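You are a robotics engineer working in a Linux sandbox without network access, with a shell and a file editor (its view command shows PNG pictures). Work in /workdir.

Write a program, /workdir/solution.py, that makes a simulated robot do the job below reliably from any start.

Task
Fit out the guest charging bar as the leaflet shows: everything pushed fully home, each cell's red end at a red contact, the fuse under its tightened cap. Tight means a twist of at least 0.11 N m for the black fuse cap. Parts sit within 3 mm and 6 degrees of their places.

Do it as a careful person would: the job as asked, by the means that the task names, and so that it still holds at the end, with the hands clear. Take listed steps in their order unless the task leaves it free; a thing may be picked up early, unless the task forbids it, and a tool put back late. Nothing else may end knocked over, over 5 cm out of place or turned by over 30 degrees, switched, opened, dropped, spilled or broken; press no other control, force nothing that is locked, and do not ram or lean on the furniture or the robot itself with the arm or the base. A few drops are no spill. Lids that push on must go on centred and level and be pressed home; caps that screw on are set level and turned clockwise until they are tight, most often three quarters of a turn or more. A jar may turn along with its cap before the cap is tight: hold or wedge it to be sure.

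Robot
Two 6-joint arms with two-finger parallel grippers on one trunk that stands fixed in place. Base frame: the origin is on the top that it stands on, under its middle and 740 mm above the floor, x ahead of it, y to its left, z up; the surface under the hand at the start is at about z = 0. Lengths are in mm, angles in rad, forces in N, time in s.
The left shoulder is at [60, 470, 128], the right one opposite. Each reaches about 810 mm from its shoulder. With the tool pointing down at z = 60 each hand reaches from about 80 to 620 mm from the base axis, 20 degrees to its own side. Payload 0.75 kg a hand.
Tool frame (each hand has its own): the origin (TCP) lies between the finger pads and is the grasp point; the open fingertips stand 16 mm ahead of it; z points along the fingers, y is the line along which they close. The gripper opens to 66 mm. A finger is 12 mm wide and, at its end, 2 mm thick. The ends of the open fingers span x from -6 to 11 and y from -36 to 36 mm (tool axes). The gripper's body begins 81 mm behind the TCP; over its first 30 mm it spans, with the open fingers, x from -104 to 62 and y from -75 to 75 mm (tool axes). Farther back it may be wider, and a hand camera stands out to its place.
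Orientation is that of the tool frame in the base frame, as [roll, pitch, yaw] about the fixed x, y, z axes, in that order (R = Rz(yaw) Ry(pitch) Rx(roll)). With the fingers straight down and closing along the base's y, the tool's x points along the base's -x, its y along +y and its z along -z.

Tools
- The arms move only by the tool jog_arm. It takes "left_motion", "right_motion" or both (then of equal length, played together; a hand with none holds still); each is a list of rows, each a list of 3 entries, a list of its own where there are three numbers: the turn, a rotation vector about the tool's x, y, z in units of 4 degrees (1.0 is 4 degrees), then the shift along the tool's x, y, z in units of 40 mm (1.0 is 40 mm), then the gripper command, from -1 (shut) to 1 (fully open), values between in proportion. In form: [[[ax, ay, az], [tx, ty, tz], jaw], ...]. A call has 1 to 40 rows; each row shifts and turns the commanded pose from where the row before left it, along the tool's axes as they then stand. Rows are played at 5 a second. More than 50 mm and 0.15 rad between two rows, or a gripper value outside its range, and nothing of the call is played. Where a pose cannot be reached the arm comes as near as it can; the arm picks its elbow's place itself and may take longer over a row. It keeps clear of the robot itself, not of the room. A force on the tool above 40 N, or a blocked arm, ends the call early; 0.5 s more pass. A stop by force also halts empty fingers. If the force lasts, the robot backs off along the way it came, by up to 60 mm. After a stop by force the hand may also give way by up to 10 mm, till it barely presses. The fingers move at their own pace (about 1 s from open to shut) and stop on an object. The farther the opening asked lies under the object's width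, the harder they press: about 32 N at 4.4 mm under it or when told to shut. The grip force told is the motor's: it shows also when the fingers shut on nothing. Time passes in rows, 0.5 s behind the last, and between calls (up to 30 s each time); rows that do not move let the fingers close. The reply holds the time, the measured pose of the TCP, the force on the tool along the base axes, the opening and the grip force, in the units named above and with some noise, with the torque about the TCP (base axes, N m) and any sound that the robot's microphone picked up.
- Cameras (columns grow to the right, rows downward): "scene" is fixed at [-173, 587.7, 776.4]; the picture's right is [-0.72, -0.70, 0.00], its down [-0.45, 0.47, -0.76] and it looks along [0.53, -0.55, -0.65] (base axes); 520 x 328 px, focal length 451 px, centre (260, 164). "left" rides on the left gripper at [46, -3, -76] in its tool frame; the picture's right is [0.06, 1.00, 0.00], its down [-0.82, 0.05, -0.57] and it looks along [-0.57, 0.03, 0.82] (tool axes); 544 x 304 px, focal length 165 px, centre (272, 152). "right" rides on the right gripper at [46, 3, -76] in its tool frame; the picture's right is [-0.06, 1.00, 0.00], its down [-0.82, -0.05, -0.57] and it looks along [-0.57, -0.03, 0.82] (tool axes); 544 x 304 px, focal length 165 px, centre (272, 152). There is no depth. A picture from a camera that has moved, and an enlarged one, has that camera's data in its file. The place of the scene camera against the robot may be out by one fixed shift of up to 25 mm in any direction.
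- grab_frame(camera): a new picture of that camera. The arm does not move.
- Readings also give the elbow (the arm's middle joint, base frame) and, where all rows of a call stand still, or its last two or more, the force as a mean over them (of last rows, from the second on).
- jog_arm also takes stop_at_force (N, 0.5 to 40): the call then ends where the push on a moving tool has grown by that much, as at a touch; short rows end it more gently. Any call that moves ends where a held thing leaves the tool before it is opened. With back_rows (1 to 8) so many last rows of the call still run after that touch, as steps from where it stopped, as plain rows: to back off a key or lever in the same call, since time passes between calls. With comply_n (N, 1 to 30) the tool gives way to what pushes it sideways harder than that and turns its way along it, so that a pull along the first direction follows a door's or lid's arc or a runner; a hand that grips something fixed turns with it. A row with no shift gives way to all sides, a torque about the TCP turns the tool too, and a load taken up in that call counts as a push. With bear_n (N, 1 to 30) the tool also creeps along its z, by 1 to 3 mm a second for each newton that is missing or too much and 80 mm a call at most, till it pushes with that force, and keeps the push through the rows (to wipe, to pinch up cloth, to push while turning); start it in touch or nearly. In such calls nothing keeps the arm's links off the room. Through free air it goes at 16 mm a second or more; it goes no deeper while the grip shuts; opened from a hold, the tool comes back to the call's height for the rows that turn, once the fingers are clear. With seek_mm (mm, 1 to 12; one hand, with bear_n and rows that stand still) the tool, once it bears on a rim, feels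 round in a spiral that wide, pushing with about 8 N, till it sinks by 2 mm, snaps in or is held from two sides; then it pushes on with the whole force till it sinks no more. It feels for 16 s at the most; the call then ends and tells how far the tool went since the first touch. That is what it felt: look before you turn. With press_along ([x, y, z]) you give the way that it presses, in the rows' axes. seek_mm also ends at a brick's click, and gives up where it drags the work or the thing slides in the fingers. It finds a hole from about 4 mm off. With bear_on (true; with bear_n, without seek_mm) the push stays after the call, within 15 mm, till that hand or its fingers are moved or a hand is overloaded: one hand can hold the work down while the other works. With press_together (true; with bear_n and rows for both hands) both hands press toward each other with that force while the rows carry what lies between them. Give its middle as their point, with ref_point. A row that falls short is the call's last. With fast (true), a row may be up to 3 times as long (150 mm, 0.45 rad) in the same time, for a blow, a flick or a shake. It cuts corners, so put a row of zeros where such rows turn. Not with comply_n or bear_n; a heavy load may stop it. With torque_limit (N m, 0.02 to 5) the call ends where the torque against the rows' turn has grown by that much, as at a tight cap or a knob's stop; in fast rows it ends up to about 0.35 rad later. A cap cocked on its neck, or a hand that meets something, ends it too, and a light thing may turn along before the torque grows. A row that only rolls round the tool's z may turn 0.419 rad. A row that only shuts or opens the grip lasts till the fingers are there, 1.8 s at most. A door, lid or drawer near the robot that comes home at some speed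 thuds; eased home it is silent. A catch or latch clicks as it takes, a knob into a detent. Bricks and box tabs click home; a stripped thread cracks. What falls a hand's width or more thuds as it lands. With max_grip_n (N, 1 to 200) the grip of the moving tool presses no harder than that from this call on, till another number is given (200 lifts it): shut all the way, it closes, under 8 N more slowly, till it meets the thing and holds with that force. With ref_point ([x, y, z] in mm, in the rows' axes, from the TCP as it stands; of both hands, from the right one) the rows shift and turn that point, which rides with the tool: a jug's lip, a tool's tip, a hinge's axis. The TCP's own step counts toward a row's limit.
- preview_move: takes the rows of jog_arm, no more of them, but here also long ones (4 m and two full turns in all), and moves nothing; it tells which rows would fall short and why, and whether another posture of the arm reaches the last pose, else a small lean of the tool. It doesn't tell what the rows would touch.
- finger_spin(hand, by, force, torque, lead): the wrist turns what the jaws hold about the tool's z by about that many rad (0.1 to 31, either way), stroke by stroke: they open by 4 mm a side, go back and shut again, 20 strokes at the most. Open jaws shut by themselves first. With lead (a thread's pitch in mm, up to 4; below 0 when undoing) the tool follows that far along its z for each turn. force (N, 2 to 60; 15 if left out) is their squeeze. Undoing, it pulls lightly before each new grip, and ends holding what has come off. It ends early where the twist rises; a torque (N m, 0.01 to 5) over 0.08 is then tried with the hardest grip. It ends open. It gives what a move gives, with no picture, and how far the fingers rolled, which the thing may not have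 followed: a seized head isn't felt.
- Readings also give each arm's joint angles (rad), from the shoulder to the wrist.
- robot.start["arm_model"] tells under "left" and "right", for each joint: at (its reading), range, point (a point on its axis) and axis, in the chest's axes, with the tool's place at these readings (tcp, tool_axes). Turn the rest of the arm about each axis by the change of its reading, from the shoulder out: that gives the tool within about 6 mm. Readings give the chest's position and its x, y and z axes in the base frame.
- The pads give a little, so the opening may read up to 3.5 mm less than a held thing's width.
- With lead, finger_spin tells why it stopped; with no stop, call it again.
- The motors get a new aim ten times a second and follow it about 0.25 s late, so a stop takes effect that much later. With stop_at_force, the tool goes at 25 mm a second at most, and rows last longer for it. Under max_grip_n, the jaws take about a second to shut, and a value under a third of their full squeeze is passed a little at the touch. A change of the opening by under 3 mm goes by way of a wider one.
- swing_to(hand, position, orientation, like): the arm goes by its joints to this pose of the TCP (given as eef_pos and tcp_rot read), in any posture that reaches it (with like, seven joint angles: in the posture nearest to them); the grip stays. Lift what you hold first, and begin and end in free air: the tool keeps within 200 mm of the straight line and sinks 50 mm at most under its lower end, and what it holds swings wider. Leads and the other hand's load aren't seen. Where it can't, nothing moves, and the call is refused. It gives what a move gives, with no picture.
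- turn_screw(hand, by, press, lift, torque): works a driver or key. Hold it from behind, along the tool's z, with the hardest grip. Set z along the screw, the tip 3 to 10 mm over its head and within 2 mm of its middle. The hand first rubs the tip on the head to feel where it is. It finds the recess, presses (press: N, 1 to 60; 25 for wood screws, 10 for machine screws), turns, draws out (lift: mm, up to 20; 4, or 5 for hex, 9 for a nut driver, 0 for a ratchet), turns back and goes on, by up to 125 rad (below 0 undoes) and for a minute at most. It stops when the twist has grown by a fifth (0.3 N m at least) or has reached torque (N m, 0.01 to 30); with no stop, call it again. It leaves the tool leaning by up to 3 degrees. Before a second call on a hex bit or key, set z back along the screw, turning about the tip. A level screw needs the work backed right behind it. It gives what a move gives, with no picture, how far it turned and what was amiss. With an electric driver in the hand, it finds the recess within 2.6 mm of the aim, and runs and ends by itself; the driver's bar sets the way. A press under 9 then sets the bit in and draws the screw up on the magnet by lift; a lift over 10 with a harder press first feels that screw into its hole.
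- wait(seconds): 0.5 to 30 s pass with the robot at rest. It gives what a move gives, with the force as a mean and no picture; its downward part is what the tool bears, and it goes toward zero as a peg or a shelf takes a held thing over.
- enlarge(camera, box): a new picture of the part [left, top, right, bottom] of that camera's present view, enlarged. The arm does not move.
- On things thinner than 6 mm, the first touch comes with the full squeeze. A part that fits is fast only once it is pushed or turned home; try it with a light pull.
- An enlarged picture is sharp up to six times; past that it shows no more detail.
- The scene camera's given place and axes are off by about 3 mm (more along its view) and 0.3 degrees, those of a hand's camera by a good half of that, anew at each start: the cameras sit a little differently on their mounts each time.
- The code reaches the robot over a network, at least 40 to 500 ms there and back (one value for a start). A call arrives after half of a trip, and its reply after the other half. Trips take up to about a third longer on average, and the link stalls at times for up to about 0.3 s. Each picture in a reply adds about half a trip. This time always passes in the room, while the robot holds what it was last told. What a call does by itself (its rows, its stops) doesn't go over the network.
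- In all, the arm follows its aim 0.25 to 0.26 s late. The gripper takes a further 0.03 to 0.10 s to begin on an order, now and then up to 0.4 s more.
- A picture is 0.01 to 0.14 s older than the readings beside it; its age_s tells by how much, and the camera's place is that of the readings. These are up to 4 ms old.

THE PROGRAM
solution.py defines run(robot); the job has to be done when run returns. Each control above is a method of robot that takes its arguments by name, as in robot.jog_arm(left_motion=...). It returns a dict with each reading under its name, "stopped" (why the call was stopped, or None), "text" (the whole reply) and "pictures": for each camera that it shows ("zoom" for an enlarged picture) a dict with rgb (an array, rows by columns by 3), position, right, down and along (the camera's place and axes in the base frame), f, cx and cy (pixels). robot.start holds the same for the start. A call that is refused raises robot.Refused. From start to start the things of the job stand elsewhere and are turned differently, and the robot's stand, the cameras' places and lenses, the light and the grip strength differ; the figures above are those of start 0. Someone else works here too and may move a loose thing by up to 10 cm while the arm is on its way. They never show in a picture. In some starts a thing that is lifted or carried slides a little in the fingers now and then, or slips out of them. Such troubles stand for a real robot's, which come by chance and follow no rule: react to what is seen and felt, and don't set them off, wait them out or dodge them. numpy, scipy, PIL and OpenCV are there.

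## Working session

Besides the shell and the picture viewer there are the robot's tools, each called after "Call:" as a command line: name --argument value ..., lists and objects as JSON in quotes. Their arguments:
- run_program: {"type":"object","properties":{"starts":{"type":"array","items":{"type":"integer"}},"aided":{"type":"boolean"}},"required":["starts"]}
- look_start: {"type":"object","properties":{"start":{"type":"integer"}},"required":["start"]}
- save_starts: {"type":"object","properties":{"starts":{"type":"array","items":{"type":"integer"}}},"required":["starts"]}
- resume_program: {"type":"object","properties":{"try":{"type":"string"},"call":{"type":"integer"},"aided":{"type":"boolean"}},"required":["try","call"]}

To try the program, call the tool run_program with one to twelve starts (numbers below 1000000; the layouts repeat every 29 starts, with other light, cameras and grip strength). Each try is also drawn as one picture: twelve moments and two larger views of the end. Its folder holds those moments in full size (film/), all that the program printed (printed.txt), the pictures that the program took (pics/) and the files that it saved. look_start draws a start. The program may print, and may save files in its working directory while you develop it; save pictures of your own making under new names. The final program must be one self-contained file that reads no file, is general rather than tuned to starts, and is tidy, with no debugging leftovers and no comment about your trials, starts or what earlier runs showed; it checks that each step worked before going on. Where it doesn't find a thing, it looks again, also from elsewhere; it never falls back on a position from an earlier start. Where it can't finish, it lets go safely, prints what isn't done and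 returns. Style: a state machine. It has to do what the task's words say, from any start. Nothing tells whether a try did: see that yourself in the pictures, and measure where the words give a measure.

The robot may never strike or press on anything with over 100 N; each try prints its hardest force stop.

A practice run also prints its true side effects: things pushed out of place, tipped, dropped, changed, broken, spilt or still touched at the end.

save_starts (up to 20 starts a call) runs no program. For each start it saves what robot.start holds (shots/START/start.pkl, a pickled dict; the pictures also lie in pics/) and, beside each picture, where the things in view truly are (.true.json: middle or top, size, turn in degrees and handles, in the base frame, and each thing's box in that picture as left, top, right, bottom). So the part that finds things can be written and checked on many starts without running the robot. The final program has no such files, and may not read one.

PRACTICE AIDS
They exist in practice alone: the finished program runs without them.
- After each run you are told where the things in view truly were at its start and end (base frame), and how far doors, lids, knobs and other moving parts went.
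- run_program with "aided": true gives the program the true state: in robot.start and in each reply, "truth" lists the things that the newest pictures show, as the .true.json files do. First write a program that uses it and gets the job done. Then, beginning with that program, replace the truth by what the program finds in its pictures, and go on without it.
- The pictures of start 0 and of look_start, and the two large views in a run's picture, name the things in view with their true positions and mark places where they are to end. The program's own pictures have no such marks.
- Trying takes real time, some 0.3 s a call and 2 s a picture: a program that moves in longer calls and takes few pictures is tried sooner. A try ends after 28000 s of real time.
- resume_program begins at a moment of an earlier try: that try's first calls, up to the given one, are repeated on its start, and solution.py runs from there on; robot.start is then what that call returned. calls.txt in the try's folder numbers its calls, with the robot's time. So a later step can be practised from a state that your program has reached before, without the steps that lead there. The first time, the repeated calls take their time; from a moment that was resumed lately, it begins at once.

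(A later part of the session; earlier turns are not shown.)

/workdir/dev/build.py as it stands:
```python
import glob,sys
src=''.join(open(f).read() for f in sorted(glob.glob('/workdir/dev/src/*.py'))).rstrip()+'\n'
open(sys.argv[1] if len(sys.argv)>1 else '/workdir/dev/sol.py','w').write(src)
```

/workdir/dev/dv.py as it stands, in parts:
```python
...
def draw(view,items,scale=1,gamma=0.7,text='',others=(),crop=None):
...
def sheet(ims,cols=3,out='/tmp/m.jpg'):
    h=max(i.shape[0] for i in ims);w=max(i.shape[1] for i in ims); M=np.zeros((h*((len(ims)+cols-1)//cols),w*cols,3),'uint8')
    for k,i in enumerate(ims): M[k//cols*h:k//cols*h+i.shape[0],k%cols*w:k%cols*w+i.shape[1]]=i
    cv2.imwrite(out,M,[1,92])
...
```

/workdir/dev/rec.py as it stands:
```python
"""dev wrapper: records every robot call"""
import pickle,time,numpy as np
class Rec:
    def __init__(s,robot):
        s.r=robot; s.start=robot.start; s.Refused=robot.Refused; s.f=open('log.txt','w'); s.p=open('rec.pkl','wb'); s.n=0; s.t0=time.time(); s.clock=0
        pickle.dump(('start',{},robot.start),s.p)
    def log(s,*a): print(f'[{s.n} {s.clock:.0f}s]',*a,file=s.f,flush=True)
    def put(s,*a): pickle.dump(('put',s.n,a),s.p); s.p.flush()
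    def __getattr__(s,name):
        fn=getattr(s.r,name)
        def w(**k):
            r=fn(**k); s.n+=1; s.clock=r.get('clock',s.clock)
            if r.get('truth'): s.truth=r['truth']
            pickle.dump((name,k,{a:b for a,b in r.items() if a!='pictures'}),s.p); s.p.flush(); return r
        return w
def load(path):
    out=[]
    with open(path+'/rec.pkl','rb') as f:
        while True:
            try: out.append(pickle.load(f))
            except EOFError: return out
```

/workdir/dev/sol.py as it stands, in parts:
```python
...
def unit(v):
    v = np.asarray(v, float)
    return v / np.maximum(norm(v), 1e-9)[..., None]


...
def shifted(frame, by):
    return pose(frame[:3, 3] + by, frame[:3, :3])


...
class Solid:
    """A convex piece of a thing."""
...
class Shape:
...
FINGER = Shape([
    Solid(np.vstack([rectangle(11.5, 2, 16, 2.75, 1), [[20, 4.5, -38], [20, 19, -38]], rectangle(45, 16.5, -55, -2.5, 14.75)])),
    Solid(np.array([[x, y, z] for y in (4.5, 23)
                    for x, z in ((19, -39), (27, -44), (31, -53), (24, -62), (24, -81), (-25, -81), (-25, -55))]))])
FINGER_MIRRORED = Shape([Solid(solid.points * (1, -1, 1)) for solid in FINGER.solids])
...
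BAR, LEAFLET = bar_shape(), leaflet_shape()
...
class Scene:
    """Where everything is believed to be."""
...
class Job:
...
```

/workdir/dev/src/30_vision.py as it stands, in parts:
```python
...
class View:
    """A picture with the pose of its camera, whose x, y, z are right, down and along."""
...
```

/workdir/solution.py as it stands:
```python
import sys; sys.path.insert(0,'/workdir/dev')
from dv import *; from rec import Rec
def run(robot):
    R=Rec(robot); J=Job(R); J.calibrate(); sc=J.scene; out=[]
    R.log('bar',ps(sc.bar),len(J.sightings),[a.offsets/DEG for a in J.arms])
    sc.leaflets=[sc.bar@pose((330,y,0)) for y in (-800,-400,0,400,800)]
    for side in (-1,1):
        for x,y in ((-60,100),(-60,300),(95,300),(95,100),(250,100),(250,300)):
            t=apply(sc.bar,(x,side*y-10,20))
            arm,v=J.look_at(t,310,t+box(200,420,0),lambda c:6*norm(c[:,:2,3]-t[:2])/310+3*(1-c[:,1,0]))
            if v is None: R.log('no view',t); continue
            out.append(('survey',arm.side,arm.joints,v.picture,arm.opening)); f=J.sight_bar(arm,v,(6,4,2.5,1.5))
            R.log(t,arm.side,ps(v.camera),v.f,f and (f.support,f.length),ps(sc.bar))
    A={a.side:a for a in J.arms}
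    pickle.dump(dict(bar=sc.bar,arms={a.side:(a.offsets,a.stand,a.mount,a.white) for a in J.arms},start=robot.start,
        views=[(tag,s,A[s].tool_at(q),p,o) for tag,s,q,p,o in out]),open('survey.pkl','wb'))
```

```bash
cd /workdir/dev; cat ex.py; cat t_plan.py t_find.py
```

```text
"""experiment helpers"""
from dv import *; from rec import Rec
class X:
    def __init__(s,robot):
        s.R=R=Rec(robot); s.arms=arms=[Arm(R,'left'),Arm(R,'right')]; S=[]; bar=None; s.log=R.log; s.sc=Scene()
        for a in arms: a.swing([a.joints_for(s.home(a))])
        for a in arms:
            tp=[]
            for x,y,z,yaw,tilt in ((240,150,270,0,0),(300,190,230,-75,0),(330,100,200,50,0)):
                a.swing([a.joints_for(pose([x,a.sign*y,z],turn(EZ*a.sign*yaw*DEG)@DOWN))])
                if len(tp)<1:
                    tp.append(a.photograph(apply(a.tool,box(20,84,(-8,20)))).picture); f=fit_fingertips(a,tp); R.log('tips',ps(f.frame),f.support,f.length); a.mount=inv(f.frame)@a.told_mount
                else:
                    tp.append(a.photograph(apply(a.tool,box(20,84,(-8,20)))).picture); f=fit_fingertips(a,tp[-1:]); R.log('tips again',ps(f.frame),f.support,f.length)
                R.put('tips',tp[-1],a.told_mount,a.opening)
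                v=a.photograph(box((150,380),(-350,380),(30,40)) if bar is None else apply(bar,box(160,(-290,260),(30,40))))
                fs=[find_bar(v)]+([] if bar is None else [fit_shape([v],BAR,bar,(25,16,12,9,6,4,2.5,1.5))])
                R.log([None if f is None else (round(f.support,2),int(f.length),ps(f.frame)) for f in fs])
                f=max((f for f in fs if f),key=lambda f:(f.support-.4)*f.length)
                S.append(Sighting.of(a,v,f))
                if bar is None: bar=pose(f.frame[:3,3]*[1,1,0],axes_from(EZ,f.frame[:3,1]))
                bar=calibrate(arms,S,bar,100.)
                P=apply(f.frame,[(x,y+k*88,40) for x in(-32,32) for y in (-32,32) for k in range(-2,3)]); P=P[v.shows(P)]
                a.white=np.percentile(v.sample(v.project(P)[0][None])[0]*v.white,75,axis=0)
            R.log(a.side,f.support,f.length,ps(bar),a.offsets/DEG,a.stand,a.white)
            a.swing([a.joints_for(s.home(a))])
        s.sc.bar=bar; s.sc.block=bar@pose([146,-6,0]); s.P={p.name.split()[0]+('cap' if 'cap' in p.name else ''):p for p in s.sc.parts}; s.P['purple0']=s.sc.parts[4]
    def home(s,a): return pose([230,a.sign*480,260],DOWN)
    def go(s,a,T,part=None):
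        r=route_to(a,T,s.sc.things(part),None if part is None else apply(s.held,part.shape.points[::5]))
        if r is None: s.log('NO ROUTE'); r=[a.joints_for(T)]
        st=a.swing(r)
        if st: s.log('STOP',st)
    def shot(s,a,pts,tag,*items):
        v=a.photograph(pts); s.R.put('view',tag,dict(rgb=v.rgb,f=v.f,cx=v.centre[0]+.5,cy=v.centre[1]+.5),v.camera,v.white,[c[1] for c in v.covers],a.tool,a.opening,items); return v
    def save(s,v,items,tag,others=()): cv2.imwrite(f'v{s.R.n:03d}_{tag}.jpg',draw(v,items,text=f'{s.R.n} {tag}',others=others))
    def extra(s,a): return a.reply[a.side+'_force'],a.opening,[l for l in a.reply['text'].split('\n') if not l.startswith(('left','right','chest','clock'))]
    def pick(s,a,p,T,yaw,tilt=0,gi=None,prior=None):
        """vertical-ish grip nearest to the wanted tool attitude"""
        want=turn(EY*-tilt*DEG)@turn(EZ*yaw*DEG)@DOWN
        g=min([g for g in p.grips if gi is None or gi(g)],key=lambda g:norm(rotvec_of((T@g.tool)[:3,:3]@want.T))+0.01*g.cost); views=[]
        for back,re in ((100,(9,6,4,2.5,1.5,1)),(45,(4,2.5,1.5,1,.7))):
            H=T@g.tool@pose(-back*EZ)
            s.go(a,H) if back==100 else a.glide(H,15)
            views.append(s.shot(a,apply(T,p.shape.centre)+sphere_points(30)*(p.shape.radius+8),'pick',p.name,T))
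            f=fit_shape(views,p.shape,T,re,(T,stiffness((20,20,3),(.1,.1,.3) if prior is None else prior)),s.sc.things(p),0.5); T=f.frame
            s.log('see',p.name,ps(T),f'{f.support:.2f}'); s.save(views[-1],[(p.shape,T)],'pick')
        G=T@g.tool; a.set_jaw(g.width+14); a.glide(G); s.log('miss',a.miss(G,G[:3,3])); a.settle(G,apply(G,10*EZ),0.8,2); s.log('miss',a.miss(G,G[:3,3]))
        a.set_jaw(0); s.held=inv(a.tool)@T; s.grip=g; s.log('grip',g.width,s.extra(a),a.reply[a.side+'_grip_force']); p.frame=None
        a.glide(shifted(G,45*EZ),8); s.log('lift',a.miss(shifted(G,45*EZ),G[:3,3]),s.extra(a))
    def sight(s,a,p,tag,wide=True):
        shape,_=s.sc.base_of(p); seat=s.base@p.seat; H=a.tool@s.held
        v=s.shot(a,np.vstack([apply(H,p.shape.points),seat[:3,3]+box(64,64,1)]),tag,p.name,H,s.base)
        f=fit_shape([v],p.shape,H,(4,2.5,1.5,1,.6,.4) if wide else (1.5,1,.6,.4),(H,stiffness(2,0.05)))
        d=gap(inv(a.tool)@f.frame,s.held); s.held=inv(a.tool)@f.frame
        ot=s.sc.things(p,p.host,BAR)+[(p.shape,f.frame)]
        b=fit_shape([v],shape,s.base,(4,2.5,1.5,1,.7) if wide else (1.5,1,.7),(s.base,stiffness(3,0.01) if wide else stiffness(1,0.004)),ot)
        e=(b.frame@p.seat)[:3,3]-seat[:3,3]; s.base=b.frame; s.seat=min(p.alike(s.base@p.seat),key=lambda S:norm(gap(S,f.frame)[3:]))
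        if p.folds==0: s.seat=pose(s.seat[:3,3],axes_from(s.seat[:3,2],f.frame[:3,1]))
        s.log(tag,p.name,'held d',dg(d),f'{f.support:.2f} base d',e,f'{b.support:.2f} {b.length:.0f} rel',dg(gap(f.frame,s.seat)))
        s.save(v,[(p.shape,f.frame),(shape,b.frame)],tag,[(p.shape,shifted(f.frame,unit(f.frame[:3,3]-v.camera[:3,3])*8))])
    def at(s,h,off=(0,0)): return shifted(s.seat,np.r_[off,h])@inv(s.held)
    def rel(s,a,p):
        H=a.tool@s.held; tip=np.array([0,0,min(p.shape.low[2],0) if p.name!='purple cell' else 0]); return np.r_[apply(H,tip)-apply(s.seat,tip),gap(H,s.seat)[3:]/DEG]
    def carry(s,a,p,yaw=None):
        s.base=s.sc.base_of(p)[1]; want=a.tool if yaw is None else pose(axes=turn(EZ*yaw*DEG)@DOWN)
        s.seat=min(p.alike(s.base@p.seat),key=lambda S:norm(gap(S@inv(s.held),want)[3:]))
        s.go(a,s.at(p.entry+35),p); s.sight(a,p,'high'); a.glide(s.at(p.entry+8)); s.sight(a,p,'low',False)
    def peck(s,a,p,off=(0,0),tol=0.4,deep=6):
        tip=s.seat[:3,3]+np.r_[off,2.5]; n=s.R.n
        a.settle(s.at(p.entry+2.5,off),tip,tol,5); s.log('hover',off,s.R.n-n,s.rel(a,p))
        a.glide(s.at(p.entry-deep,off),3,(-2*EZ,tip)); r=s.rel(a,p); s.log('   peck',r,'IN' if r[2]<p.entry-3 else 'out',s.extra(a)); return r[2]<p.entry-3
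    def seek(s,a,p,off=(0,0),bear=8,wide=3):
        tip=s.seat[:3,3]+np.r_[off,2.5]; a.settle(s.at(p.entry+2.5,off),tip,0.6,2); s.log('hover',off,s.rel(a,p)); t=s.R.clock
        a.play([a.commanded]*2,bear_n=bear,seek_mm=wide,press_along=(-a.tool[2,:3]).round(4).tolist()); a.forget_command(); r=s.rel(a,p)
        s.log('   seek',round(s.R.clock-t,1),r,'IN' if r[2]<p.entry-3 else 'out',s.extra(a)); return r[2]<p.entry-3
    def resync(s,a):
        T=a.read; t=s.R.clock
        try:
            a.call('swing_to',hand=a.side,position=T[:3,3].tolist(),orientation=Rotation.from_matrix(T[:3,:3]).as_euler('xyz').tolist(),like=a.reply[a.side+'_joint angles'])
            a.commanded=T; a.sag=np.zeros(6); s.log('resync',round(s.R.clock-t,1),dg(gap(a.read,T)),s.extra(a))
        except s.R.Refused as e: s.log('refused',e)
    def press(s,a,p,forces):
        for F in forces:
            G=a.tool; G=shifted(G,-EZ*max(s.rel(a,p)[2],0)*0.5)
            a.glide(G,3,(-F*EZ,s.seat[:3,3]),rest=2); s.log('   press',F,s.rel(a,p),s.extra(a))
            if 'snap' in a.reply['text']: break
        a.glide(a.tool,3,(0*EZ,s.seat[:3,3])); s.log('   eased',s.rel(a,p),s.extra(a))
    def release(s,a,p):
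        H=a.tool@s.held; a.set_jaw(s.grip.width+9); a.glide(a.tool@pose(-50*EZ),12); a.set_jaw(66); s.held=inv(a.tool)@H; s.sight(a,p,'done'); p.frame=s.sc.seat_of(p)

def job():
    for k in range(20):
        try: os.close(os.open(f'/tmp/job{k}',os.O_CREAT|os.O_EXCL)); return k
        except FileExistsError: pass
up=lambda a,b,c,yaw: pose([a,b,c])@spin(yaw*DEG)
def fit_in(x,a,p,forces=(8,16,24),deep=6):
    for k in range(4):
        if x.peck(a,p,deep=deep): break
        a.glide(x.at(p.entry+8)); x.sight(a,p,'again',False)
    x.press(a,p,forces); x.release(a,p)
from dv import *
class Fake: pass
for s in map(int,sys.argv[1:]):
    D,V=survey_of(s); sc=Scene(); sc.bar,sc.block,sc.leaflets,F=pickle.load(open(f'/tmp/scene{s}.pkl','rb'))
    sc.clutter=find_clutter([v for v in V if v.tag=='survey'],sc)
    r=Fake(); r.start=D['start']; arms=[Arm(r,h) for h in ('left','right')]
    for a in arms: a.offsets,a.stand,a.mount,a.white=D['arms'][a.side]
    for p,f in zip(sc.parts,F): p.frame=f
    line=f'{s} c{len(sc.clutter)}:'; t0=time.time()
    for p in sc.parts:
        if p.frame is not None:
            t=time.time(); P=Planner(p,sc,arms); leg=P.first_leg(); tot,c=P.cheapest(); t=time.time()-t
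            if tot>2.6 or t>3: line+=f' | {p.name[:6]} {tot:.1f} '+'>'.join(f"{'LR'[x[0]]}w{p.grips[x[2]].width:.0f}t{p.grips[x[2]].tilt/DEG:.0f}" for x in c)+(f' {t:.0f}s' if t>2 else '')
        p.frame=sc.seat_of(p)
    print(line,f'[{time.time()-t0:.0f}s]',flush=True)
from dv import *
for s in map(int,sys.argv[1:]):
    D,V=survey_of(s); V=[v for v in V if v.tag=='survey']; sc=Scene(); sc.bar=D['bar']; t=time.time(); TR=truth_of(s)
    sc.block=find_block(V,sc); sc.leaflets=find_leaflets(V,sc); line=f'{s}: {time.time()-t:.0f}s leaf {[int((inv(sc.bar)@l)[1,3]) for l in sc.leaflets]}'; t=time.time(); ims=[]
    for k in (6,9,10,11,2,4,5,3,7,1,8,0):
        p=sc.parts[k]; f=find_part(p,V,sc); c=apply(f.frame,p.shape.centre)
        if f.support*f.belief>.3: p.frame=f.frame
        tr=[x for x in TR if x['name']==TN.get(p.name,p.name.lower())]
        line+=f' |{p.name[:4]} {f.support*f.belief:.2f}'
        if tr:
            x=min(tr,key=lambda x:norm(c-x['centre'])); e=norm(c-x['centre']); dt=0 if 'cell' in p.name else lean_of(f.frame)/DEG-x['tilt']
            line+=f' {e:.0f}'+(f' BAD(t{dt:.0f})' if e>10 or abs(dt)>10 else '')
        vs=[v for v in V if v.shows(c[None])[0]]
        if vs: ims.append(draw(min(vs,key=lambda v:norm(v.project(c)[0]-v.size/2)),[(p.shape,f.frame)],1.5,text=f'{s} {p.name[:4]}',crop=130,others=[(BLOCK,sc.block)]))
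    print(line,f'{time.time()-t:.0f}s',flush=True); sheet(ims,12,f'/tmp/f{s}.png')
    pickle.dump((sc.bar,sc.block,sc.leaflets,[p.frame for p in sc.parts]),open(f'/tmp/scene{s}.pkl','wb'))
```

View /workdir/start0/pics/000_scene.png

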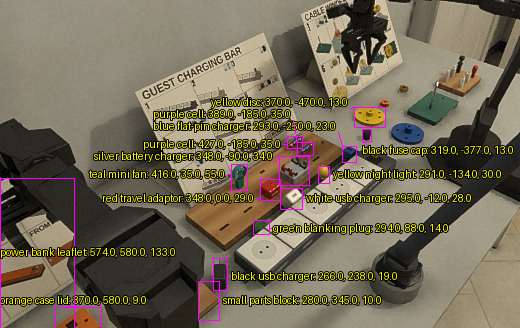

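```bash
cd /workdir/runs; ls; for f in $(grep -l "fuse cap" */log.txt); do echo "== $f"; grep -n -A14 "low fuse cap" $f | cut -c1-330 | head -24; done
```

```text
002_start1
004_start1
005_start0
005_start2
005_start3
005_start4
006_start22
006_start25
006_start6
007_start16
007_start19
008_start25
008_start44
009_start25
009_start44
009_start70
010_start25
011_start112
011_start141
011_start25
011_start54
011_start83
012_start170
012_start83
013_start170
013_start83
014_start112
014_start141
014_start25
014_start54
014_start83
015_start0
015_start22
015_start7
016_start1
016_start10
016_start11
016_start12
016_start13
016_start2
016_start3
016_start4
016_start5
016_start6
016_start8
016_start9
== 006_start22/log.txt
== 006_start25/log.txt
== 006_start6/log.txt
== 011_start141/log.txt
29:[55 89s] low fuse cap held d [-0.09 -0.   -0.07 -0.05 -0.73 -0.28] 0.47 base d [ 0.27 -0.56 -0.06] 0.84 250 rel [ 1.72  2.52 26.63  0.17 -0.99 -0.  ]
30-[59 94s] hover (0, 0) 4 [ 0.11  0.14 19.43  0.07 -0.09 -0.33]
31-[60 96s]    peck [-0.28 -2.04 13.33  0.04 -0.03  0.17] IN ([1.1, 0.9, 5.1], 22.5, ['stops so far: 2, the hardest at 42 N'])
32-[61 97s] [-0.55 -2.6  10.46  0.14 -0.04  0.28] ([0.7, 2.1, 5.5], 22.5, ['stops so far: 2, the hardest at 42 N'])
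33-[62 98s] [-0.98 -2.96  7.64  0.03 -0.03  0.27] ([0.3, 1.6, 5.3], 22.5, ['stops so far: 2, the hardest at 42 N'])
34-[63 99s] [-0.8  -2.79  7.16  0.15 -0.15  0.27] ([2.1, 3.6, 17.0], 22.5, ['stops so far: 2, the hardest at 42 N'])
35-[64 100s] [-0.64 -2.54  6.98  0.21 -0.25  0.26] ([2.0, 3.3, 18.7], 22.5, ['stops so far: 2, the hardest at 42 N'])
36-[65 100s] on fuse cap held d [ 0.   -0.08 -0.08  0.12  0.04 -0.02] 0.52 base d [-0.12 -0.09  0.16] 0.87 155 rel [-0.82 -2.26  6.61  0.18 -0.22 -0.  ]
== 012_start170/log.txt
== 014_start54/log.txt
38:[61 90s] low fuse cap held d [ 0.2  -0.01 -0.6  -0.01 -0.14 -0.14] 0.48 base d [0.15 0.01 0.03] 0.87 93 rel [ 1.73  0.21 22.97  0.22 -0.63  0.  ]
39-[66 96s] hover (0, 0) 5 [ 0.36 -0.81 16.27 -0.06  0.05  0.04]
40-[67 97s]    peck [-0.29 -0.62  5.19 -0.06 -0.08  0.09] IN ([1.3, 0.6, 5.9], 23.0, [])
41-[68 97s] near fuse cap held d [-0.12 -0.04  0.46  0.1   0.12  0.13] 0.56 base d [-0.17 -0.36  0.08] 0.82 63 rel [ 0.4   0.09  4.46 -0.2  -0.23  0.  ]
42-[70 100s]    press 4 [-0.57 -0.88 -2.29 -0.41 -0.12  0.03] ([0.1, -1.8, 0.9], 23.0, [])
43-[71 101s]    eased [-0.6  -0.77 -2.39 -0.36 -0.02  0.03] ([-1.8, -2.1, -2.5], 23.0, [])
44-[72 101s] set fuse cap held d [-0.53  0.05  0.38 -0.11 -0.9  -0.1 ] 0.58 base d [ 0.12 -0.3   0.04] 0.85 61 rel [ 0.1   0.29 -2.75  0.47 -0.55 -0.  ]
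45-[73 171s] spin 69.8 [ 288.74 -223.04   75.85 -179.78    1.01   63.48] ([4.6, 3.4, 0.7], 66.0, ['fingers rolled: 10.681', 'strokes: 6'])
46-[75 273s] spin 102.0 [ 292.24 -221.54   63.93 -178.39   -0.47  165.48] ([1.1, 1.3, 0.7], 66.0, ['fingers rolled: 9.32', 'strokes: 5', 'stopped: the twist at the wrist rose to the torque asked for'])
47-[77 285s] spin 12.0 [ 292.31 -221.72   63.82 -178.27   -0.14  159.05] ([2.0, 1.1, -0.5], 35.8, ['fingers rolled: 0.0', 'strokes: 2', 'stopped: the twist at the wrist rose to the torque asked for'])
48-[82 290s] done fuse cap held d [ 2.65  0.36 -3.61 -1.64  0.85 -0.54] 0.55 base d [-1.04 -0.26 -0.23] 0.87 247 rel [-0.    0.3  -6.92 -0.06 -0.28  0.  ]
```

```bash
cd /workdir/dev; python3 -c "
import rec,glob,collections
C=collections.Counter(); K=set(); mo=[]
for d in glob.glob('/workdir/runs/01*'):
    try: L=rec.load(d)
    except Exception as e: continue
    for x in L:
        if x[0] not in('put','start'):
            K|=set(x[2].keys())
            if x[2].get('stopped'): C[('stopped',str(x[2]['stopped'])[:150])]+=1
            if x[2].get('heard'): C[('heard',repr(x[2]['heard']))]+=1
            for h in ('left','right'):
                if h+'_gripper_width' in x[2]: mo.append(x[2][h+'_gripper_width'])
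print(K); print(min(mo))
for k,v in C.items(): print(v,k)
"
```

```text
{'3.42 times; it has an f, cx and cy of its own', '4.32 times; it has an f, cx and cy of its own', '1.86 times; it has an f, cx and cy of its own', '1.54 times; it has an f, cx and cy of its own', 'left_grip_force', 'fingers rolled', '3.13 times; it has an f, cx and cy of its own', '2.64 times; it has an f, cx and cy of its own', '2.57 times; it has an f, cx and cy of its own', '2.65 times; it has an f, cx and cy of its own', '1.79 times; it has an f, cx and cy of its own', '2.18 times; it has an f, cx and cy of its own', '1.27 times; it has an f, cx and cy of its own', '2.30 times; it has an f, cx and cy of its own', '1.68 times; it has an f, cx and cy of its own', '1.74 times; it has an f, cx and cy of its own', 'right_joint angles', 'chest axes', '1.85 times; it has an f, cx and cy of its own', '2.36 times; it has an f, cx and cy of its own', '5.33 times; it has an f, cx and cy of its own', '2.69 times; it has an f, cx and cy of its own', '1.38 times; it has an f, cx and cy of its own', '1.66 times; it has an f, cx and cy of its own', '2.87 times; it has an f, cx and cy of its own', '2.78 times; it has an f, cx and cy of its own', '2.99 times; it has an f, cx and cy of its own', '2.59 times; it has an f, cx and cy of its own', '3.40 times; it has an f, cx and cy of its own', '2.89 times; it has an f, cx and cy of its own', '1.21 times; it has an f, cx and cy of its own', '4.46 times; it has an f, cx and cy of its own', 'stops so far', '1.56 times; it has an f, cx and cy of its own', '2.08 times; it has an f, cx and cy of its own', 'text', 'stopped in row 7 (right hand)', '4.15 times; it has an f, cx and cy of its own', '2.13 times; it has an f, cx and cy of its own', '2.97 times; it has an f, cx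 and cy of its own', '3.94 times; it has an f, cx and cy of its own', '2.86 times; it has an f, cx and cy of its own', '2.93 times; it has an f, cx and cy of its own', '2.49 times; it has an f, cx and cy of its own', '3.95 times; it has an f, cx and cy of its own', '1.60 times; it has an f, cx and cy of its own', '2.04 times; it has an f, cx and cy of its own', '2.02 times; it has an f, cx and cy of its own', '1.99 times; it has an f, cx and cy of its own', '5.44 times; it has an f, cx and cy of its own', 'left_eef_pos', '2.38 times; it has an f, cx and cy of its own', '2.92 times; it has an f, cx and cy of its own', '2.14 times; it has an f, cx and cy of its own', '1.34 times; it has an f, cx and cy of its own', '1.46 times; it has an f, cx and cy of its own', '2.06 times; it has an f, cx and cy of its own', 'heard', '1.24 times; it has an f, cx and cy of its own', '3.28 times; it has an f, cx and cy of its own', '2.71 times; it has an f, cx and cy of its own', '3.70 times; it has an f, cx and cy of its own', '1.23 times; it has an f, cx and cy of its own', '4.75 times; it has an f, cx and cy of its own', '3.04 times; it has an f, cx and cy of its own', '1.92 times; it has an f, cx and cy of its own', '2.96 times; it has an f, cx and cy of its own', '3.02 times; it has an f, cx and cy of its own', 'right_tcp_rot', '1.78 times; it has an f, cx and cy of its own', '2.79 times; it has an f, cx and cy of its own', '3.23 times; it has an f, cx and cy of its own', '1.71 times; it has an f, cx and cy of its own', '3.60 times; it has an f, cx and cy of its own', '3.49 times; it has an f, cx and cy of its own', '3.34 times; it has an f, cx and cy of its own', '5.98 times; it has an f, cx and cy of its own', 'stopped in row 4 (right hand)', 'left_joint angles', '1.84 times; it has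 an f, cx and cy of its own', '5.96 times; it has an f, cx and cy of its own', '2.60 times; it has an f, cx and cy of its own', '1.61 times; it has an f, cx and cy of its own', '2.01 times; it has an f, cx and cy of its own', '2.75 times; it has an f, cx and cy of its own', '1.28 times; it has an f, cx and cy of its own', '1.29 times; it has an f, cx and cy of its own', 'taken', '4.39 times; it has an f, cx and cy of its own', '4.50 times; it has an f, cx and cy of its own', '1.77 times; it has an f, cx and cy of its own', '2.58 times; it has an f, cx and cy of its own', '2.91 times; it has an f, cx and cy of its own', '2.32 times; it has an f, cx and cy of its own', '2.82 times; it has an f, cx and cy of its own', '3.27 times; it has an f, cx and cy of its own', 'the left tool went since the first touch', '1.41 times; it has an f, cx and cy of its own', 'stopped', '1.72 times; it has an f, cx and cy of its own', '2.16 times; it has an f, cx and cy of its own', 'right_force', '4.05 times; it has an f, cx and cy of its own', 'left_ft_torque', 'right_mean force', '3.06 times; it has an f, cx and cy of its own', '4.00 times; it has an f, cx and cy of its own', '3.26 times; it has an f, cx and cy of its own', '2.84 times; it has an f, cx and cy of its own', '2.15 times; it has an f, cx and cy of its own', '4.28 times; it has an f, cx and cy of its own', '5.91 times; it has an f, cx and cy of its own', '3.07 times; it has an f, cx and cy of its own', '3.09 times; it has an f, cx and cy of its own', '1.95 times; it has an f, cx and cy of its own', '2.98 times; it has an f, cx and cy of its own', '3.36 times; it has an f, cx and cy of its own', '2.90 times; it has an f, cx and cy of its own', '2.83 times; it has an f, cx and cy of its own', '1.75 times; it has an f, cx and cy of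 its own', '2.88 times; it has an f, cx and cy of its own', '2.19 times; it has an f, cx and cy of its own', '3.58 times; it has an f, cx and cy of its own', '3.10 times; it has an f, cx and cy of its own', '1.88 times; it has an f, cx and cy of its own', '1.83 times; it has an f, cx and cy of its own', '1.20 times; it has an f, cx and cy of its own', 'right_ft_torque', 'left_mean force', 'left_tcp_rot', '2.85 times; it has an f, cx and cy of its own', '4.61 times; it has an f, cx and cy of its own', '2.67 times; it has an f, cx and cy of its own', '4.57 times; it has an f, cx and cy of its own', '1.30 times; it has an f, cx and cy of its own', '3.80 times; it has an f, cx and cy of its own', '1.73 times; it has an f, cx and cy of its own', 'left_force', '2.34 times; it has an f, cx and cy of its own', '2.45 times; it has an f, cx and cy of its own', '4.06 times; it has an f, cx and cy of its own', '4.09 times; it has an f, cx and cy of its own', '4.41 times; it has an f, cx and cy of its own', 'left_elbow', '2.76 times; it has an f, cx and cy of its own', '1.57 times; it has an f, cx and cy of its own', '2.55 times; it has an f, cx and cy of its own', '2.03 times; it has an f, cx and cy of its own', '1.55 times; it has an f, cx and cy of its own', '2.62 times; it has an f, cx and cy of its own', 'strokes', '1.49 times; it has an f, cx and cy of its own', '3.75 times; it has an f, cx and cy of its own', '2.22 times; it has an f, cx and cy of its own', '1.64 times; it has an f, cx and cy of its own', '4.35 times; it has an f, cx and cy of its own', '1.69 times; it has an f, cx and cy of its own', 'left_gripper_width', '1.63 times; it has an f, cx and cy of its own', '1.67 times; it has an f, cx and cy of its own', 'every row is in reach', '2.05 times; it has an f, cx and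 cy of its own', '1.39 times; it has an f, cx and cy of its own', '4.22 times; it has an f, cx and cy of its own', '4.47 times; it has an f, cx and cy of its own', '2.95 times; it has an f, cx and cy of its own', '6.05 times; it has an f, cx and cy of its own', '1.87 times; it has an f, cx and cy of its own', '5.85 times; it has an f, cx and cy of its own', '3.90 times; it has an f, cx and cy of its own', '1.40 times; it has an f, cx and cy of its own', '3.38 times; it has an f, cx and cy of its own', '1.26 times; it has an f, cx and cy of its own', '1.35 times; it has an f, cx and cy of its own', '1.51 times; it has an f, cx and cy of its own', '2.94 times; it has an f, cx and cy of its own', 'chest position', '1.48 times; it has an f, cx and cy of its own', '1.33 times; it has an f, cx and cy of its own', '1.82 times; it has an f, cx and cy of its own', '2.56 times; it has an f, cx and cy of its own', '3.73 times; it has an f, cx and cy of its own', '4.90 times; it has an f, cx and cy of its own', '1.36 times; it has an f, cx and cy of its own', 'right_eef_pos', 'right_elbow', 'right_gripper_width', '1.22 times; it has an f, cx and cy of its own', '2.20 times; it has an f, cx and cy of its own', '1.59 times; it has an f, cx and cy of its own', '2.11 times; it has an f, cx and cy of its own', '5.23 times; it has an f, cx and cy of its own', '1.65 times; it has an f, cx and cy of its own', '3.85 times; it has an f, cx and cy of its own', '1.25 times; it has an f, cx and cy of its own', '1.76 times; it has an f, cx and cy of its own', '1.31 times; it has an f, cx and cy of its own', '3.46 times; it has an f, cx and cy of its own', 'right_grip_force', '1.96 times; it has an f, cx and cy of its own', "left joints allow a turn about the tool's z of", '1.37 times; it has an f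, cx and cy of its own', '2.39 times; it has an f, cx and cy of its own', '3.01 times; it has an f, cx and cy of its own', '1.32 times; it has an f, cx and cy of its own', 'clock', '4.83 times; it has an f, cx and cy of its own', '1.80 times; it has an f, cx and cy of its own', 'stopped in row 2 (left hand)', "right joints allow a turn about the tool's z of", '4.68 times; it has an f, cx and cy of its own', '1.81 times; it has an f, cx and cy of its own', '4.82 times; it has an f, cx and cy of its own'}
3.8
13 ('heard', "'snap'")
1 ('stopped', 'stopped in row 7 (right hand): the force on the tool passed its limit at 40 N (the readings are from after the stop); the commanded pose is now the me')
1 ('stopped', 'stopped in row 4 (right hand): the force on the tool passed its limit at 42 N (the readings are from after the stop); the commanded pose is now the me')
2 ('stopped', 'the twist at the wrist rose to the torque asked for')
1 ('stopped', 'stopped in row 2 (left hand): it sank and bears again, or is held from two sides; the commanded pose is now the measured one')
1 ('heard', "'thud'")
```

```bash
cd /workdir; df -h . | tail -1; du -sh runs; ls runs/014_start54 runs/014_start54/pics | head -50; head -12 runs/014_start54/calls.txt | cut -c1-150; free -m | head -2
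```

```text
/dev/vda        252G  2.3G   79G   3% /
846M	runs
runs/014_start54:
calls.txt
film
film.png
log.txt
pics
printed.txt
rec.pkl
solution.py
v024_pick.jpg
v026_pick.jpg
v034_high.jpg
v036_low.jpg
v047_done.jpg
v049_pick.jpg
v051_pick.jpg
v059_high.jpg
v061_low.jpg
v068_near.jpg
v072_set.jpg
v074_spun.jpg
v076_spun.jpg
v078_spun.jpg
v082_done.jpg

runs/014_start54/pics:
000_left.json
000_left.png
000_right.json
000_right.png
000_scene.json
000_scene.png
005_zoom.json
005_zoom.png
006_zoom.json
006_zoom.png
009_zoom.json
009_zoom.png
010_zoom.json
010_zoom.png
012_zoom.json
012_zoom.png
013_zoom.json
013_zoom.png
017_zoom.json
017_zoom.png
018_zoom.json
018_zoom.png
021_zoom.json
021_zoom.png
1 3.8 s jog_arm
2 7.2 s jog_arm
3 10.6 s jog_arm
4 10.7 s enlarge
5 10.8 s enlarge
6 14.0 s jog_arm
7 14.1 s enlarge
8 14.2 s enlarge
9 18.7 s jog_arm
10 18.7 s enlarge
11 18.9 s enlarge
12 23.3 s jog_arm
               total        used        free      shared  buff/cache   available
Mem:            3984         317        3696          13         188        3666
```

```bash
cd /workdir/dev; cat >> dv.py <<'EOF'
def rundir(s): return sorted(glob.glob(f'/workdir/runs/*_start{s}'))[-1] if '_' not in str(s) else '/workdir/runs/'+s
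def puts(s):
    import rec
    return [(x[1],)+x[2] for x in rec.load(rundir(s)) if x[0]=='put']
def mkviews(s,vs):
    out=[]
    for n,f,c,cam,white,cov in vs:
        rgb=cv2.imread(f'{rundir(s)}/pics/{n+1:03d}_zoom.png')[...,::-1].copy()
        out.append(View(dict(rgb=rgb,f=f,cx=c[0]+.5,cy=c[1]+.5,n=n),cam,white,list(zip((FINGER,FINGER_MIRRORED),cov))))
    return out
class Fake: Refused=KeyError
def job_at(s,n):
    """the Job as it was at the last state change up to call n"""
    import rec
    L=rec.load(rundir(s)); r=Fake(); r.start=L[0][2]; J=Job(r)
    _,name,k,W=[x[2] for x in L if x[0]=='put' and x[2][0]=='state' and x[1]<=n][-1]
    restore(J,W); J.part=J.scene.parts[k]; return J
EOF
cat >> src/12_dev.py <<'EOF'
def restore(J, W):
    sc = J.scene; sc.bar, sc.block, sc.leaflets = W['bar'], W['block'], W['leaflets']; sc.clutter = [Shape([Solid(p)]) for p in W['clutter']]
    for p, w in zip(sc.parts, W['parts']): p.frame, p.seated, p.setbacks, p.failures, p.ruled_out = w
    for a, w in zip(J.rig.arms, W['arms']): a.__dict__.update(w)


EOF
cat > show.py <<'EOF'
"""show.py start cols scale sel...   sel = call number | a-b | tag ; draws logged views with their fits"""
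from dv import *
s=sys.argv[1]; cols=int(sys.argv[2]); scale=float(sys.argv[3]); P=Scene().parts; ims=[]
for sel in sys.argv[4:]:
    if sel.startswith('@'): s=sel[1:]; continue
    raw=sel.endswith('r') and sel[0].isdigit(); sel=sel[:-1] if raw else sel
    for x in puts(s):
        if x[1]!='views': continue
        n,_,tag,vs,items=x
        if (sel[0].isdigit() and int(sel.split('-')[0])<=n<=int(sel.split('-')[-1])) or sel==tag or sel==f'{tag}{items[0][0]}':
            it=[(BAR if k=='bar' else P[k].shape,T) for k,T in items if T is not None]
            for v in mkviews(s,vs):
                ot=[(it[0][0],shifted(it[0][1],unit(it[0][1][:3,3]-v.camera[:3,3])*8))] if len(it)==2 else []
                ims.append(draw(v,[] if raw else it,scale,text=f'{s} {v.picture["n"]} {tag}',others=ot))
sheet(ims,cols); print(len(ims))
EOF
python3 build.py /workdir/solution.py
```

```text
(no output)
```

Call:
run_program --starts '[25,0,3,5]'

```text
start 25: the program ran to its end; ended at 1290 s after 531 calls; force stops 0; side effects: none; picture: runs/017_start25/film.png
truly, at the start (base frame, mm): ceramic fuse middle [415.0, -193.0, 20.0], turned 89.0 degrees; white usb charger middle [396.0, 202.0, 35.0], turned 89.0 degrees; black usb charger middle [394.0, 127.0, 35.0], turned 89.0 degrees; red travel adaptor middle [392.0, 52.0, 29.0], turned 89.0 degrees; silver battery charger middle [389.0, -38.0, 34.0], turned 89.0 degrees; green blanking plug middle [498.0, -314.0, 19.0], turned 131.0 degrees; yellow night light middle [359.0, 280.0, 30.0], turned -130.0 degrees; teal mini fan middle [461.0, 86.0, 55.0], turned 89.0 degrees; blue flat-pin charger middle [409.0, -253.0, 23.0], turned 167.0 degrees; purple cell middle [428.0, -134.0, 35.0],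 turned -91.0 degrees; purple cell middle [466.0, -135.0, 35.0], turned 89.0 degrees; black fuse cap middle [314.0, -286.0, 13.0], turned -35.0 degrees; plug block middle [421.0, 12.0, 18.0], turned -91.0 degrees; charging bar leaflet middle [623.0, -11.0, 133.0], turned -92.0 degrees; thumb screw middle [318.0, 363.0, 19.0], turned 90.0 degrees; thumb screw middle [362.0, 363.0, 19.0], turned 90.0 degrees
truly, at the end (base frame, mm): ceramic fuse middle [280.0, -222.0, 45.0], turned -60.0 degrees; white usb charger middle [280.0, 194.0, 51.0], turned 90.0 degrees; black usb charger middle [280.0, 107.0, 51.0], turned 90.0 degrees; red travel adaptor middle [280.0, 18.0, 45.0], turned 90.0 degrees; silver battery charger middle [280.0, -70.0, 50.0], turned 90.0 degrees; green blanking plug middle [280.0, -158.0, 40.0], turned 90.0 degrees; yellow night light middle [279.0, 195.0, 101.0], turned -90.0 degrees; teal mini fan middle [280.0, 108.0, 111.0], turned 90.0 degrees; blue flat-pin charger middle [280.0, 18.0, 75.0], turned -90.0 degrees; purple cell middle [292.0, -70.0, 73.0], turned 90.0 degrees; purple cell middle [267.0, -70.0, 73.0], turned 90.0 degrees; black fuse cap middle [280.0, -222.0, 53.0], turned -18.0 degrees; circuit board middle [316.0, 409.0, 24.0], turned -90.0 degrees; thumb screw middle [318.0, 363.0, 19.0], turned 90.0 degrees; yellow fuse middle [366.0, 409.0, 23.0], turned -90.0 degrees; small parts block middle [330.0, 395.0, 10.0], turned -90.0 degrees
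fuse cap, approach: it is no longer there
fuse cap, search: it was not where it had been
fuse cap, tighten: it does not get tight
fuse cap, tighten: it does not get tight
fuse cap, tighten: it does not get tight
fuse cap, tighten: it does not get tight
The bar is fitted out.

start 0: the program crashed; ended at 67 s after 42 calls; force stops 0; side effects: none; picture: runs/017_start0/film.png
truly, at the start (base frame, mm): ceramic fuse middle [378.0, -245.0, 20.0], turned 90.0 degrees; white usb charger middle [295.0, -12.0, 28.0], turned 90.0 degrees; black usb charger middle [266.0, 238.0, 19.0], turned 64.0 degrees; red travel adaptor middle [348.0, 0.0, 29.0], turned 90.0 degrees; silver battery charger middle [348.0, -90.0, 34.0], turned 90.0 degrees; green blanking plug middle [294.0, 88.0, 14.0], turned -89.0 degrees; yellow night light middle [291.0, -134.0, 30.0], turned -39.0 degrees; teal mini fan middle [416.0, 35.0, 55.0], turned 90.0 degrees; blue flat-pin charger middle [293.0, -250.0, 23.0], turned -178.0 degrees; purple cell middle [389.0, -185.0, 35.0], turned -90.0 degrees; purple cell middle [427.0, -185.0, 35.0], turned 90.0 degrees; black fuse cap middle [319.0, -377.0, 13.0], turned -1.0 degrees; orange case lid middle [370.0, 580.0, 9.0], turned -90.0 degrees; power bank leaflet middle [574.0, 580.0, 133.0], turned -90.0 degrees; yellow disc middle [370.0, -470.0, 13.0], turned -70.0 degrees; small parts block middle [280.0, 345.0, 10.0], turned -90.0 degrees
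truly, at the end (base frame, mm): white usb charger middle [295.0, -12.0, 28.0], turned 90.0 degrees; black usb charger middle [266.0, 238.0, 19.0], turned 64.0 degrees; red travel adaptor middle [348.0, 0.0, 29.0], turned 90.0 degrees; silver battery charger middle [348.0, -90.0, 34.0], turned 90.0 degrees; green blanking plug middle [294.0, 88.0, 14.0], turned -89.0 degrees; yellow night light middle [291.0, -134.0, 30.0], turned -39.0 degrees; teal mini fan middle [416.0, 35.0, 55.0], turned 90.0 degrees; blue flat-pin charger middle [293.0, -250.0, 23.0], turned -178.0 degrees; purple cell middle [389.0, -185.0, 35.0], turned -90.0 degrees; purple cell middle [427.0, -185.0, 35.0], turned 90.0 degrees; black fuse cap middle [319.0, -377.0, 13.0], turned -1.0 degrees; blue disc middle [240.0, -470.0, 16.0], turned -70.0 degrees; yellow disc middle [370.0, -470.0, 13.0], turned -70.0 degrees; winder foot middle [250.0, -640.0, 58.0], turned -90.0 degrees; orange bearing ring middle [375.0, -565.0, 6.0], turned 90.0 degrees; thumb screw middle [268.0, 313.0, 19.0], turned 90.0 degrees
Traceback (most recent call last):
  File "solution.py", line 2106, in run
    robot = D.begin(robot); D.job = Job(robot); D.job.run(); return  #D
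                                                ~~~~~~~~~^^
  File "solution.py", line 1794, in run
    state = getattr(self, state.name.lower())()
  File "solution.py", line 1821, in survey
    scene.leaflets = find_leaflets(views, scene) or scene.leaflets
                     ~~~~~~~~~~~~~^^^^^^^^^^^^^^
  File "solution.py", line 1218, in find_leaflets
    fits = [fit_shape(views, LEAFLET, guess, (24, 14, 8), on_table(guess, 30, 0.04)) for guess in guesses]
            ~~~~~~~~~^^^^^^^^^^^^^^^^^^^^^^^^^^^^^^^^^^^^^^^^^^^^^^^^^^^^^^^^^^^^^^^
  File "solution.py", line 586, in fit_shape
    scans = [(k, Scan(view, shape, shifted(frame, slips[k]), reach, others)) for k, view in enumerate(views)]
                 ~~~~^^^^^^^^^^^^^^^^^^^^^^^^^^^^^^^^^^^^^^^^^^^^^^^^^^^^^^
  File "solution.py", line 504, in __init__
    line = shape.outline(eye, self.spacing)
  File "solution.py", line 255, in outline
    along = np.arange(spacing / 2, total[-1], spacing)
                                   ~~~~~^^^^
IndexError: index -1 is out of bounds for axis 0 with size 0

start 3: the program crashed; ended at 66 s after 42 calls; force stops 0; side effects: none; picture: runs/017_start3/film.png
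truly, at the start (base frame, mm): ceramic fuse middle [393.0, -164.0, 20.0], turned 90.0 degrees; white usb charger middle [442.0, 312.0, 13.0], turned -77.0 degrees; black usb charger middle [299.0, 189.0, 20.0], turned -92.0 degrees; red travel adaptor middle [362.0, 81.0, 29.0], turned 90.0 degrees; silver battery charger middle [362.0, -9.0, 34.0], turned 90.0 degrees; green blanking plug middle [155.0, -149.0, 19.0], turned -49.0 degrees; yellow night light middle [352.0, 311.0, 30.0], turned 107.0 degrees; teal mini fan middle [430.0, 116.0, 55.0], turned 90.0 degrees; blue flat-pin charger middle [291.0, 251.0, 23.0], turned -86.0 degrees; purple cell middle [404.0, -104.0, 35.0], turned -90.0 degrees; purple cell middle [442.0, -104.0, 35.0], turned 90.0 degrees; black fuse cap middle [347.0, -267.0, 13.0], turned -6.0 degrees; plug block middle [392.0, 41.0, 18.0], turned -90.0 degrees; thumb screw middle [312.0, 413.0, 19.0], turned 90.0 degrees; charging bar leaflet middle [578.0, 11.0, 133.0], turned -91.0 degrees; thumb screw middle [268.0, 413.0, 19.0], turned 90.0 degrees
truly, at the end (base frame, mm): ceramic fuse middle [393.0, -164.0, 20.0], turned 90.0 degrees; white usb charger middle [442.0, 312.0, 13.0], turned -77.0 degrees; black usb charger middle [299.0, 189.0, 20.0], turned -92.0 degrees; red travel adaptor middle [362.0, 81.0, 29.0], turned 90.0 degrees; silver battery charger middle [362.0, -9.0, 34.0], turned 90.0 degrees; green blanking plug middle [155.0, -149.0, 19.0], turned -49.0 degrees; yellow night light middle [352.0, 311.0, 30.0], turned 107.0 degrees; teal mini fan middle [430.0, 116.0, 55.0], turned 90.0 degrees; blue flat-pin charger middle [291.0, 251.0, 23.0], turned -86.0 degrees; purple cell middle [404.0, -104.0, 35.0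], turned -90.0 degrees; purple cell middle [442.0, -104.0, 35.0], turned 90.0 degrees; black fuse cap middle [347.0, -267.0, 13.0], turned -6.0 degrees; winder foot middle [250.0, -540.0, 58.0], turned -90.0 degrees; blue disc middle [240.0, -370.0, 16.0], turned -70.0 degrees; thumb screw middle [312.0, 413.0, 19.0], turned 90.0 degrees; orange bearing ring middle [375.0, -465.0, 6.0], turned 90.0 degrees
Traceback (most recent call last):
  File "solution.py", line 2106, in run
    robot = D.begin(robot); D.job = Job(robot); D.job.run(); return  #D
                                                ~~~~~~~~~^^
  File "solution.py", line 1794, in run
    state = getattr(self, state.name.lower())()
  File "solution.py", line 1821, in survey
    scene.leaflets = find_leaflets(views, scene) or scene.leaflets
                     ~~~~~~~~~~~~~^^^^^^^^^^^^^^
  File "solution.py", line 1218, in find_leaflets
    fits = [fit_shape(views, LEAFLET, guess, (24, 14, 8), on_table(guess, 30, 0.04)) for guess in guesses]
            ~~~~~~~~~^^^^^^^^^^^^^^^^^^^^^^^^^^^^^^^^^^^^^^^^^^^^^^^^^^^^^^^^^^^^^^^
  File "solution.py", line 586, in fit_shape
    scans = [(k, Scan(view, shape, shifted(frame, slips[k]), reach, others)) for k, view in enumerate(views)]
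                 ~~~~^^^^^^^^^^^^^^^^^^^^^^^^^^^^^^^^^^^^^^^^^^^^^^^^^^^^^^
  File "solution.py", line 504, in __init__
    line = shape.outline(eye, self.spacing)
  File "solution.py", line 255, in outline
    along = np.arange(spacing / 2, total[-1], spacing)
                                   ~~~~~^^^^
IndexError: index -1 is out of bounds for axis 0 with size 0

start 5: the program ran to its end; ended at 1325 s after 642 calls; force stops 0; side effects: none; picture: runs/017_start5/film.png
truly, at the start (base frame, mm): white usb charger middle [349.0, 320.0, 13.0], turned -146.0 degrees; black usb charger middle [469.0, 344.0, 13.0], turned 31.0 degrees; red travel adaptor middle [414.0, 80.0, 29.0], turned 89.0 degrees; silver battery charger middle [412.0, -10.0, 34.0], turned 89.0 degrees; green blanking plug middle [409.0, -100.0, 24.0], turned 89.0 degrees; yellow night light middle [348.0, 180.0, 12.0], turned -15.0 degrees; teal mini fan middle [482.0, 114.0, 55.0], turned 89.0 degrees; blue flat-pin charger middle [481.0, 34.0, 31.0], turned 89.0 degrees; purple cell middle [451.0, -106.0, 35.0], turned -91.0 degrees; purple cell middle [489.0, -124.0, 35.0], turned 97.0 degrees; black fuse cap middle [403.0, -280.0, 13.0], turned -67.0 degrees; plug block middle [443.0, 40.0, 18.0], turned -91.0 degrees; blue disc middle [290.0, -370.0, 16.0], turned -70.0 degrees; yellow disc middle [420.0, -370.0, 13.0], turned -70.0 degrees; charging bar leaflet middle [630.0, 45.0, 133.0], turned -89.0 degrees; thumb screw middle [318.0, 413.0, 19.0], turned 90.0 degrees
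truly, at the end (base frame, mm): white usb charger middle [280.0, 244.0, 51.0], turned 90.0 degrees; black usb charger middle [280.0, 156.0, 51.0], turned 90.0 degrees; red travel adaptor middle [280.0, 68.0, 45.0], turned 90.0 degrees; silver battery charger middle [280.0, -21.0, 50.0], turned 90.0 degrees; green blanking plug middle [280.0, -108.0, 40.0], turned 90.0 degrees; yellow night light middle [280.0, 243.0, 101.0], turned 91.0 degrees; teal mini fan middle [280.0, 157.0, 111.0], turned 88.0 degrees; blue flat-pin charger middle [280.0, 69.0, 75.0], turned 90.0 degrees; purple cell middle [267.0, -21.0, 74.0], turned 90.0 degrees; purple cell middle [292.0, -21.0, 75.0], turned 90.0 degrees; black fuse cap middle [280.0, -172.0, 53.0], turned 154.0 degrees; circuit board middle [316.0, 459.0, 24.0], turned -90.0 degrees; thumb screw middle [318.0, 413.0, 19.0], turned 90.0 degrees; small parts block middle [330.0, 445.0, 10.0], turned -90.0 degrees; yellow fuse middle [366.0, 459.0, 23.0], turned -90.0 degrees; winder foot middle [300.0, -540.0, 58.0], turned -90.0 degrees
fuse cap, tighten: it does not get tight
fuse cap, tighten: it does not get tight
fuse cap, tighten: it does not get tight
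purple cell, grip: the fingers did not close on it as planned
purple cell, grip: the fingers did not close on it as planned
purple cell, grip: the fingers did not close on it as planned
purple cell, grip: the fingers did not close on it as planned
purple cell, grip: the fingers did not close on it as planned
purple cell, grip: the fingers did not close on it as planned
purple cell, grip: the fingers did not close on it as planned
purple cell, grip: the fingers did not close on it as planned
The bar is fitted out.
```

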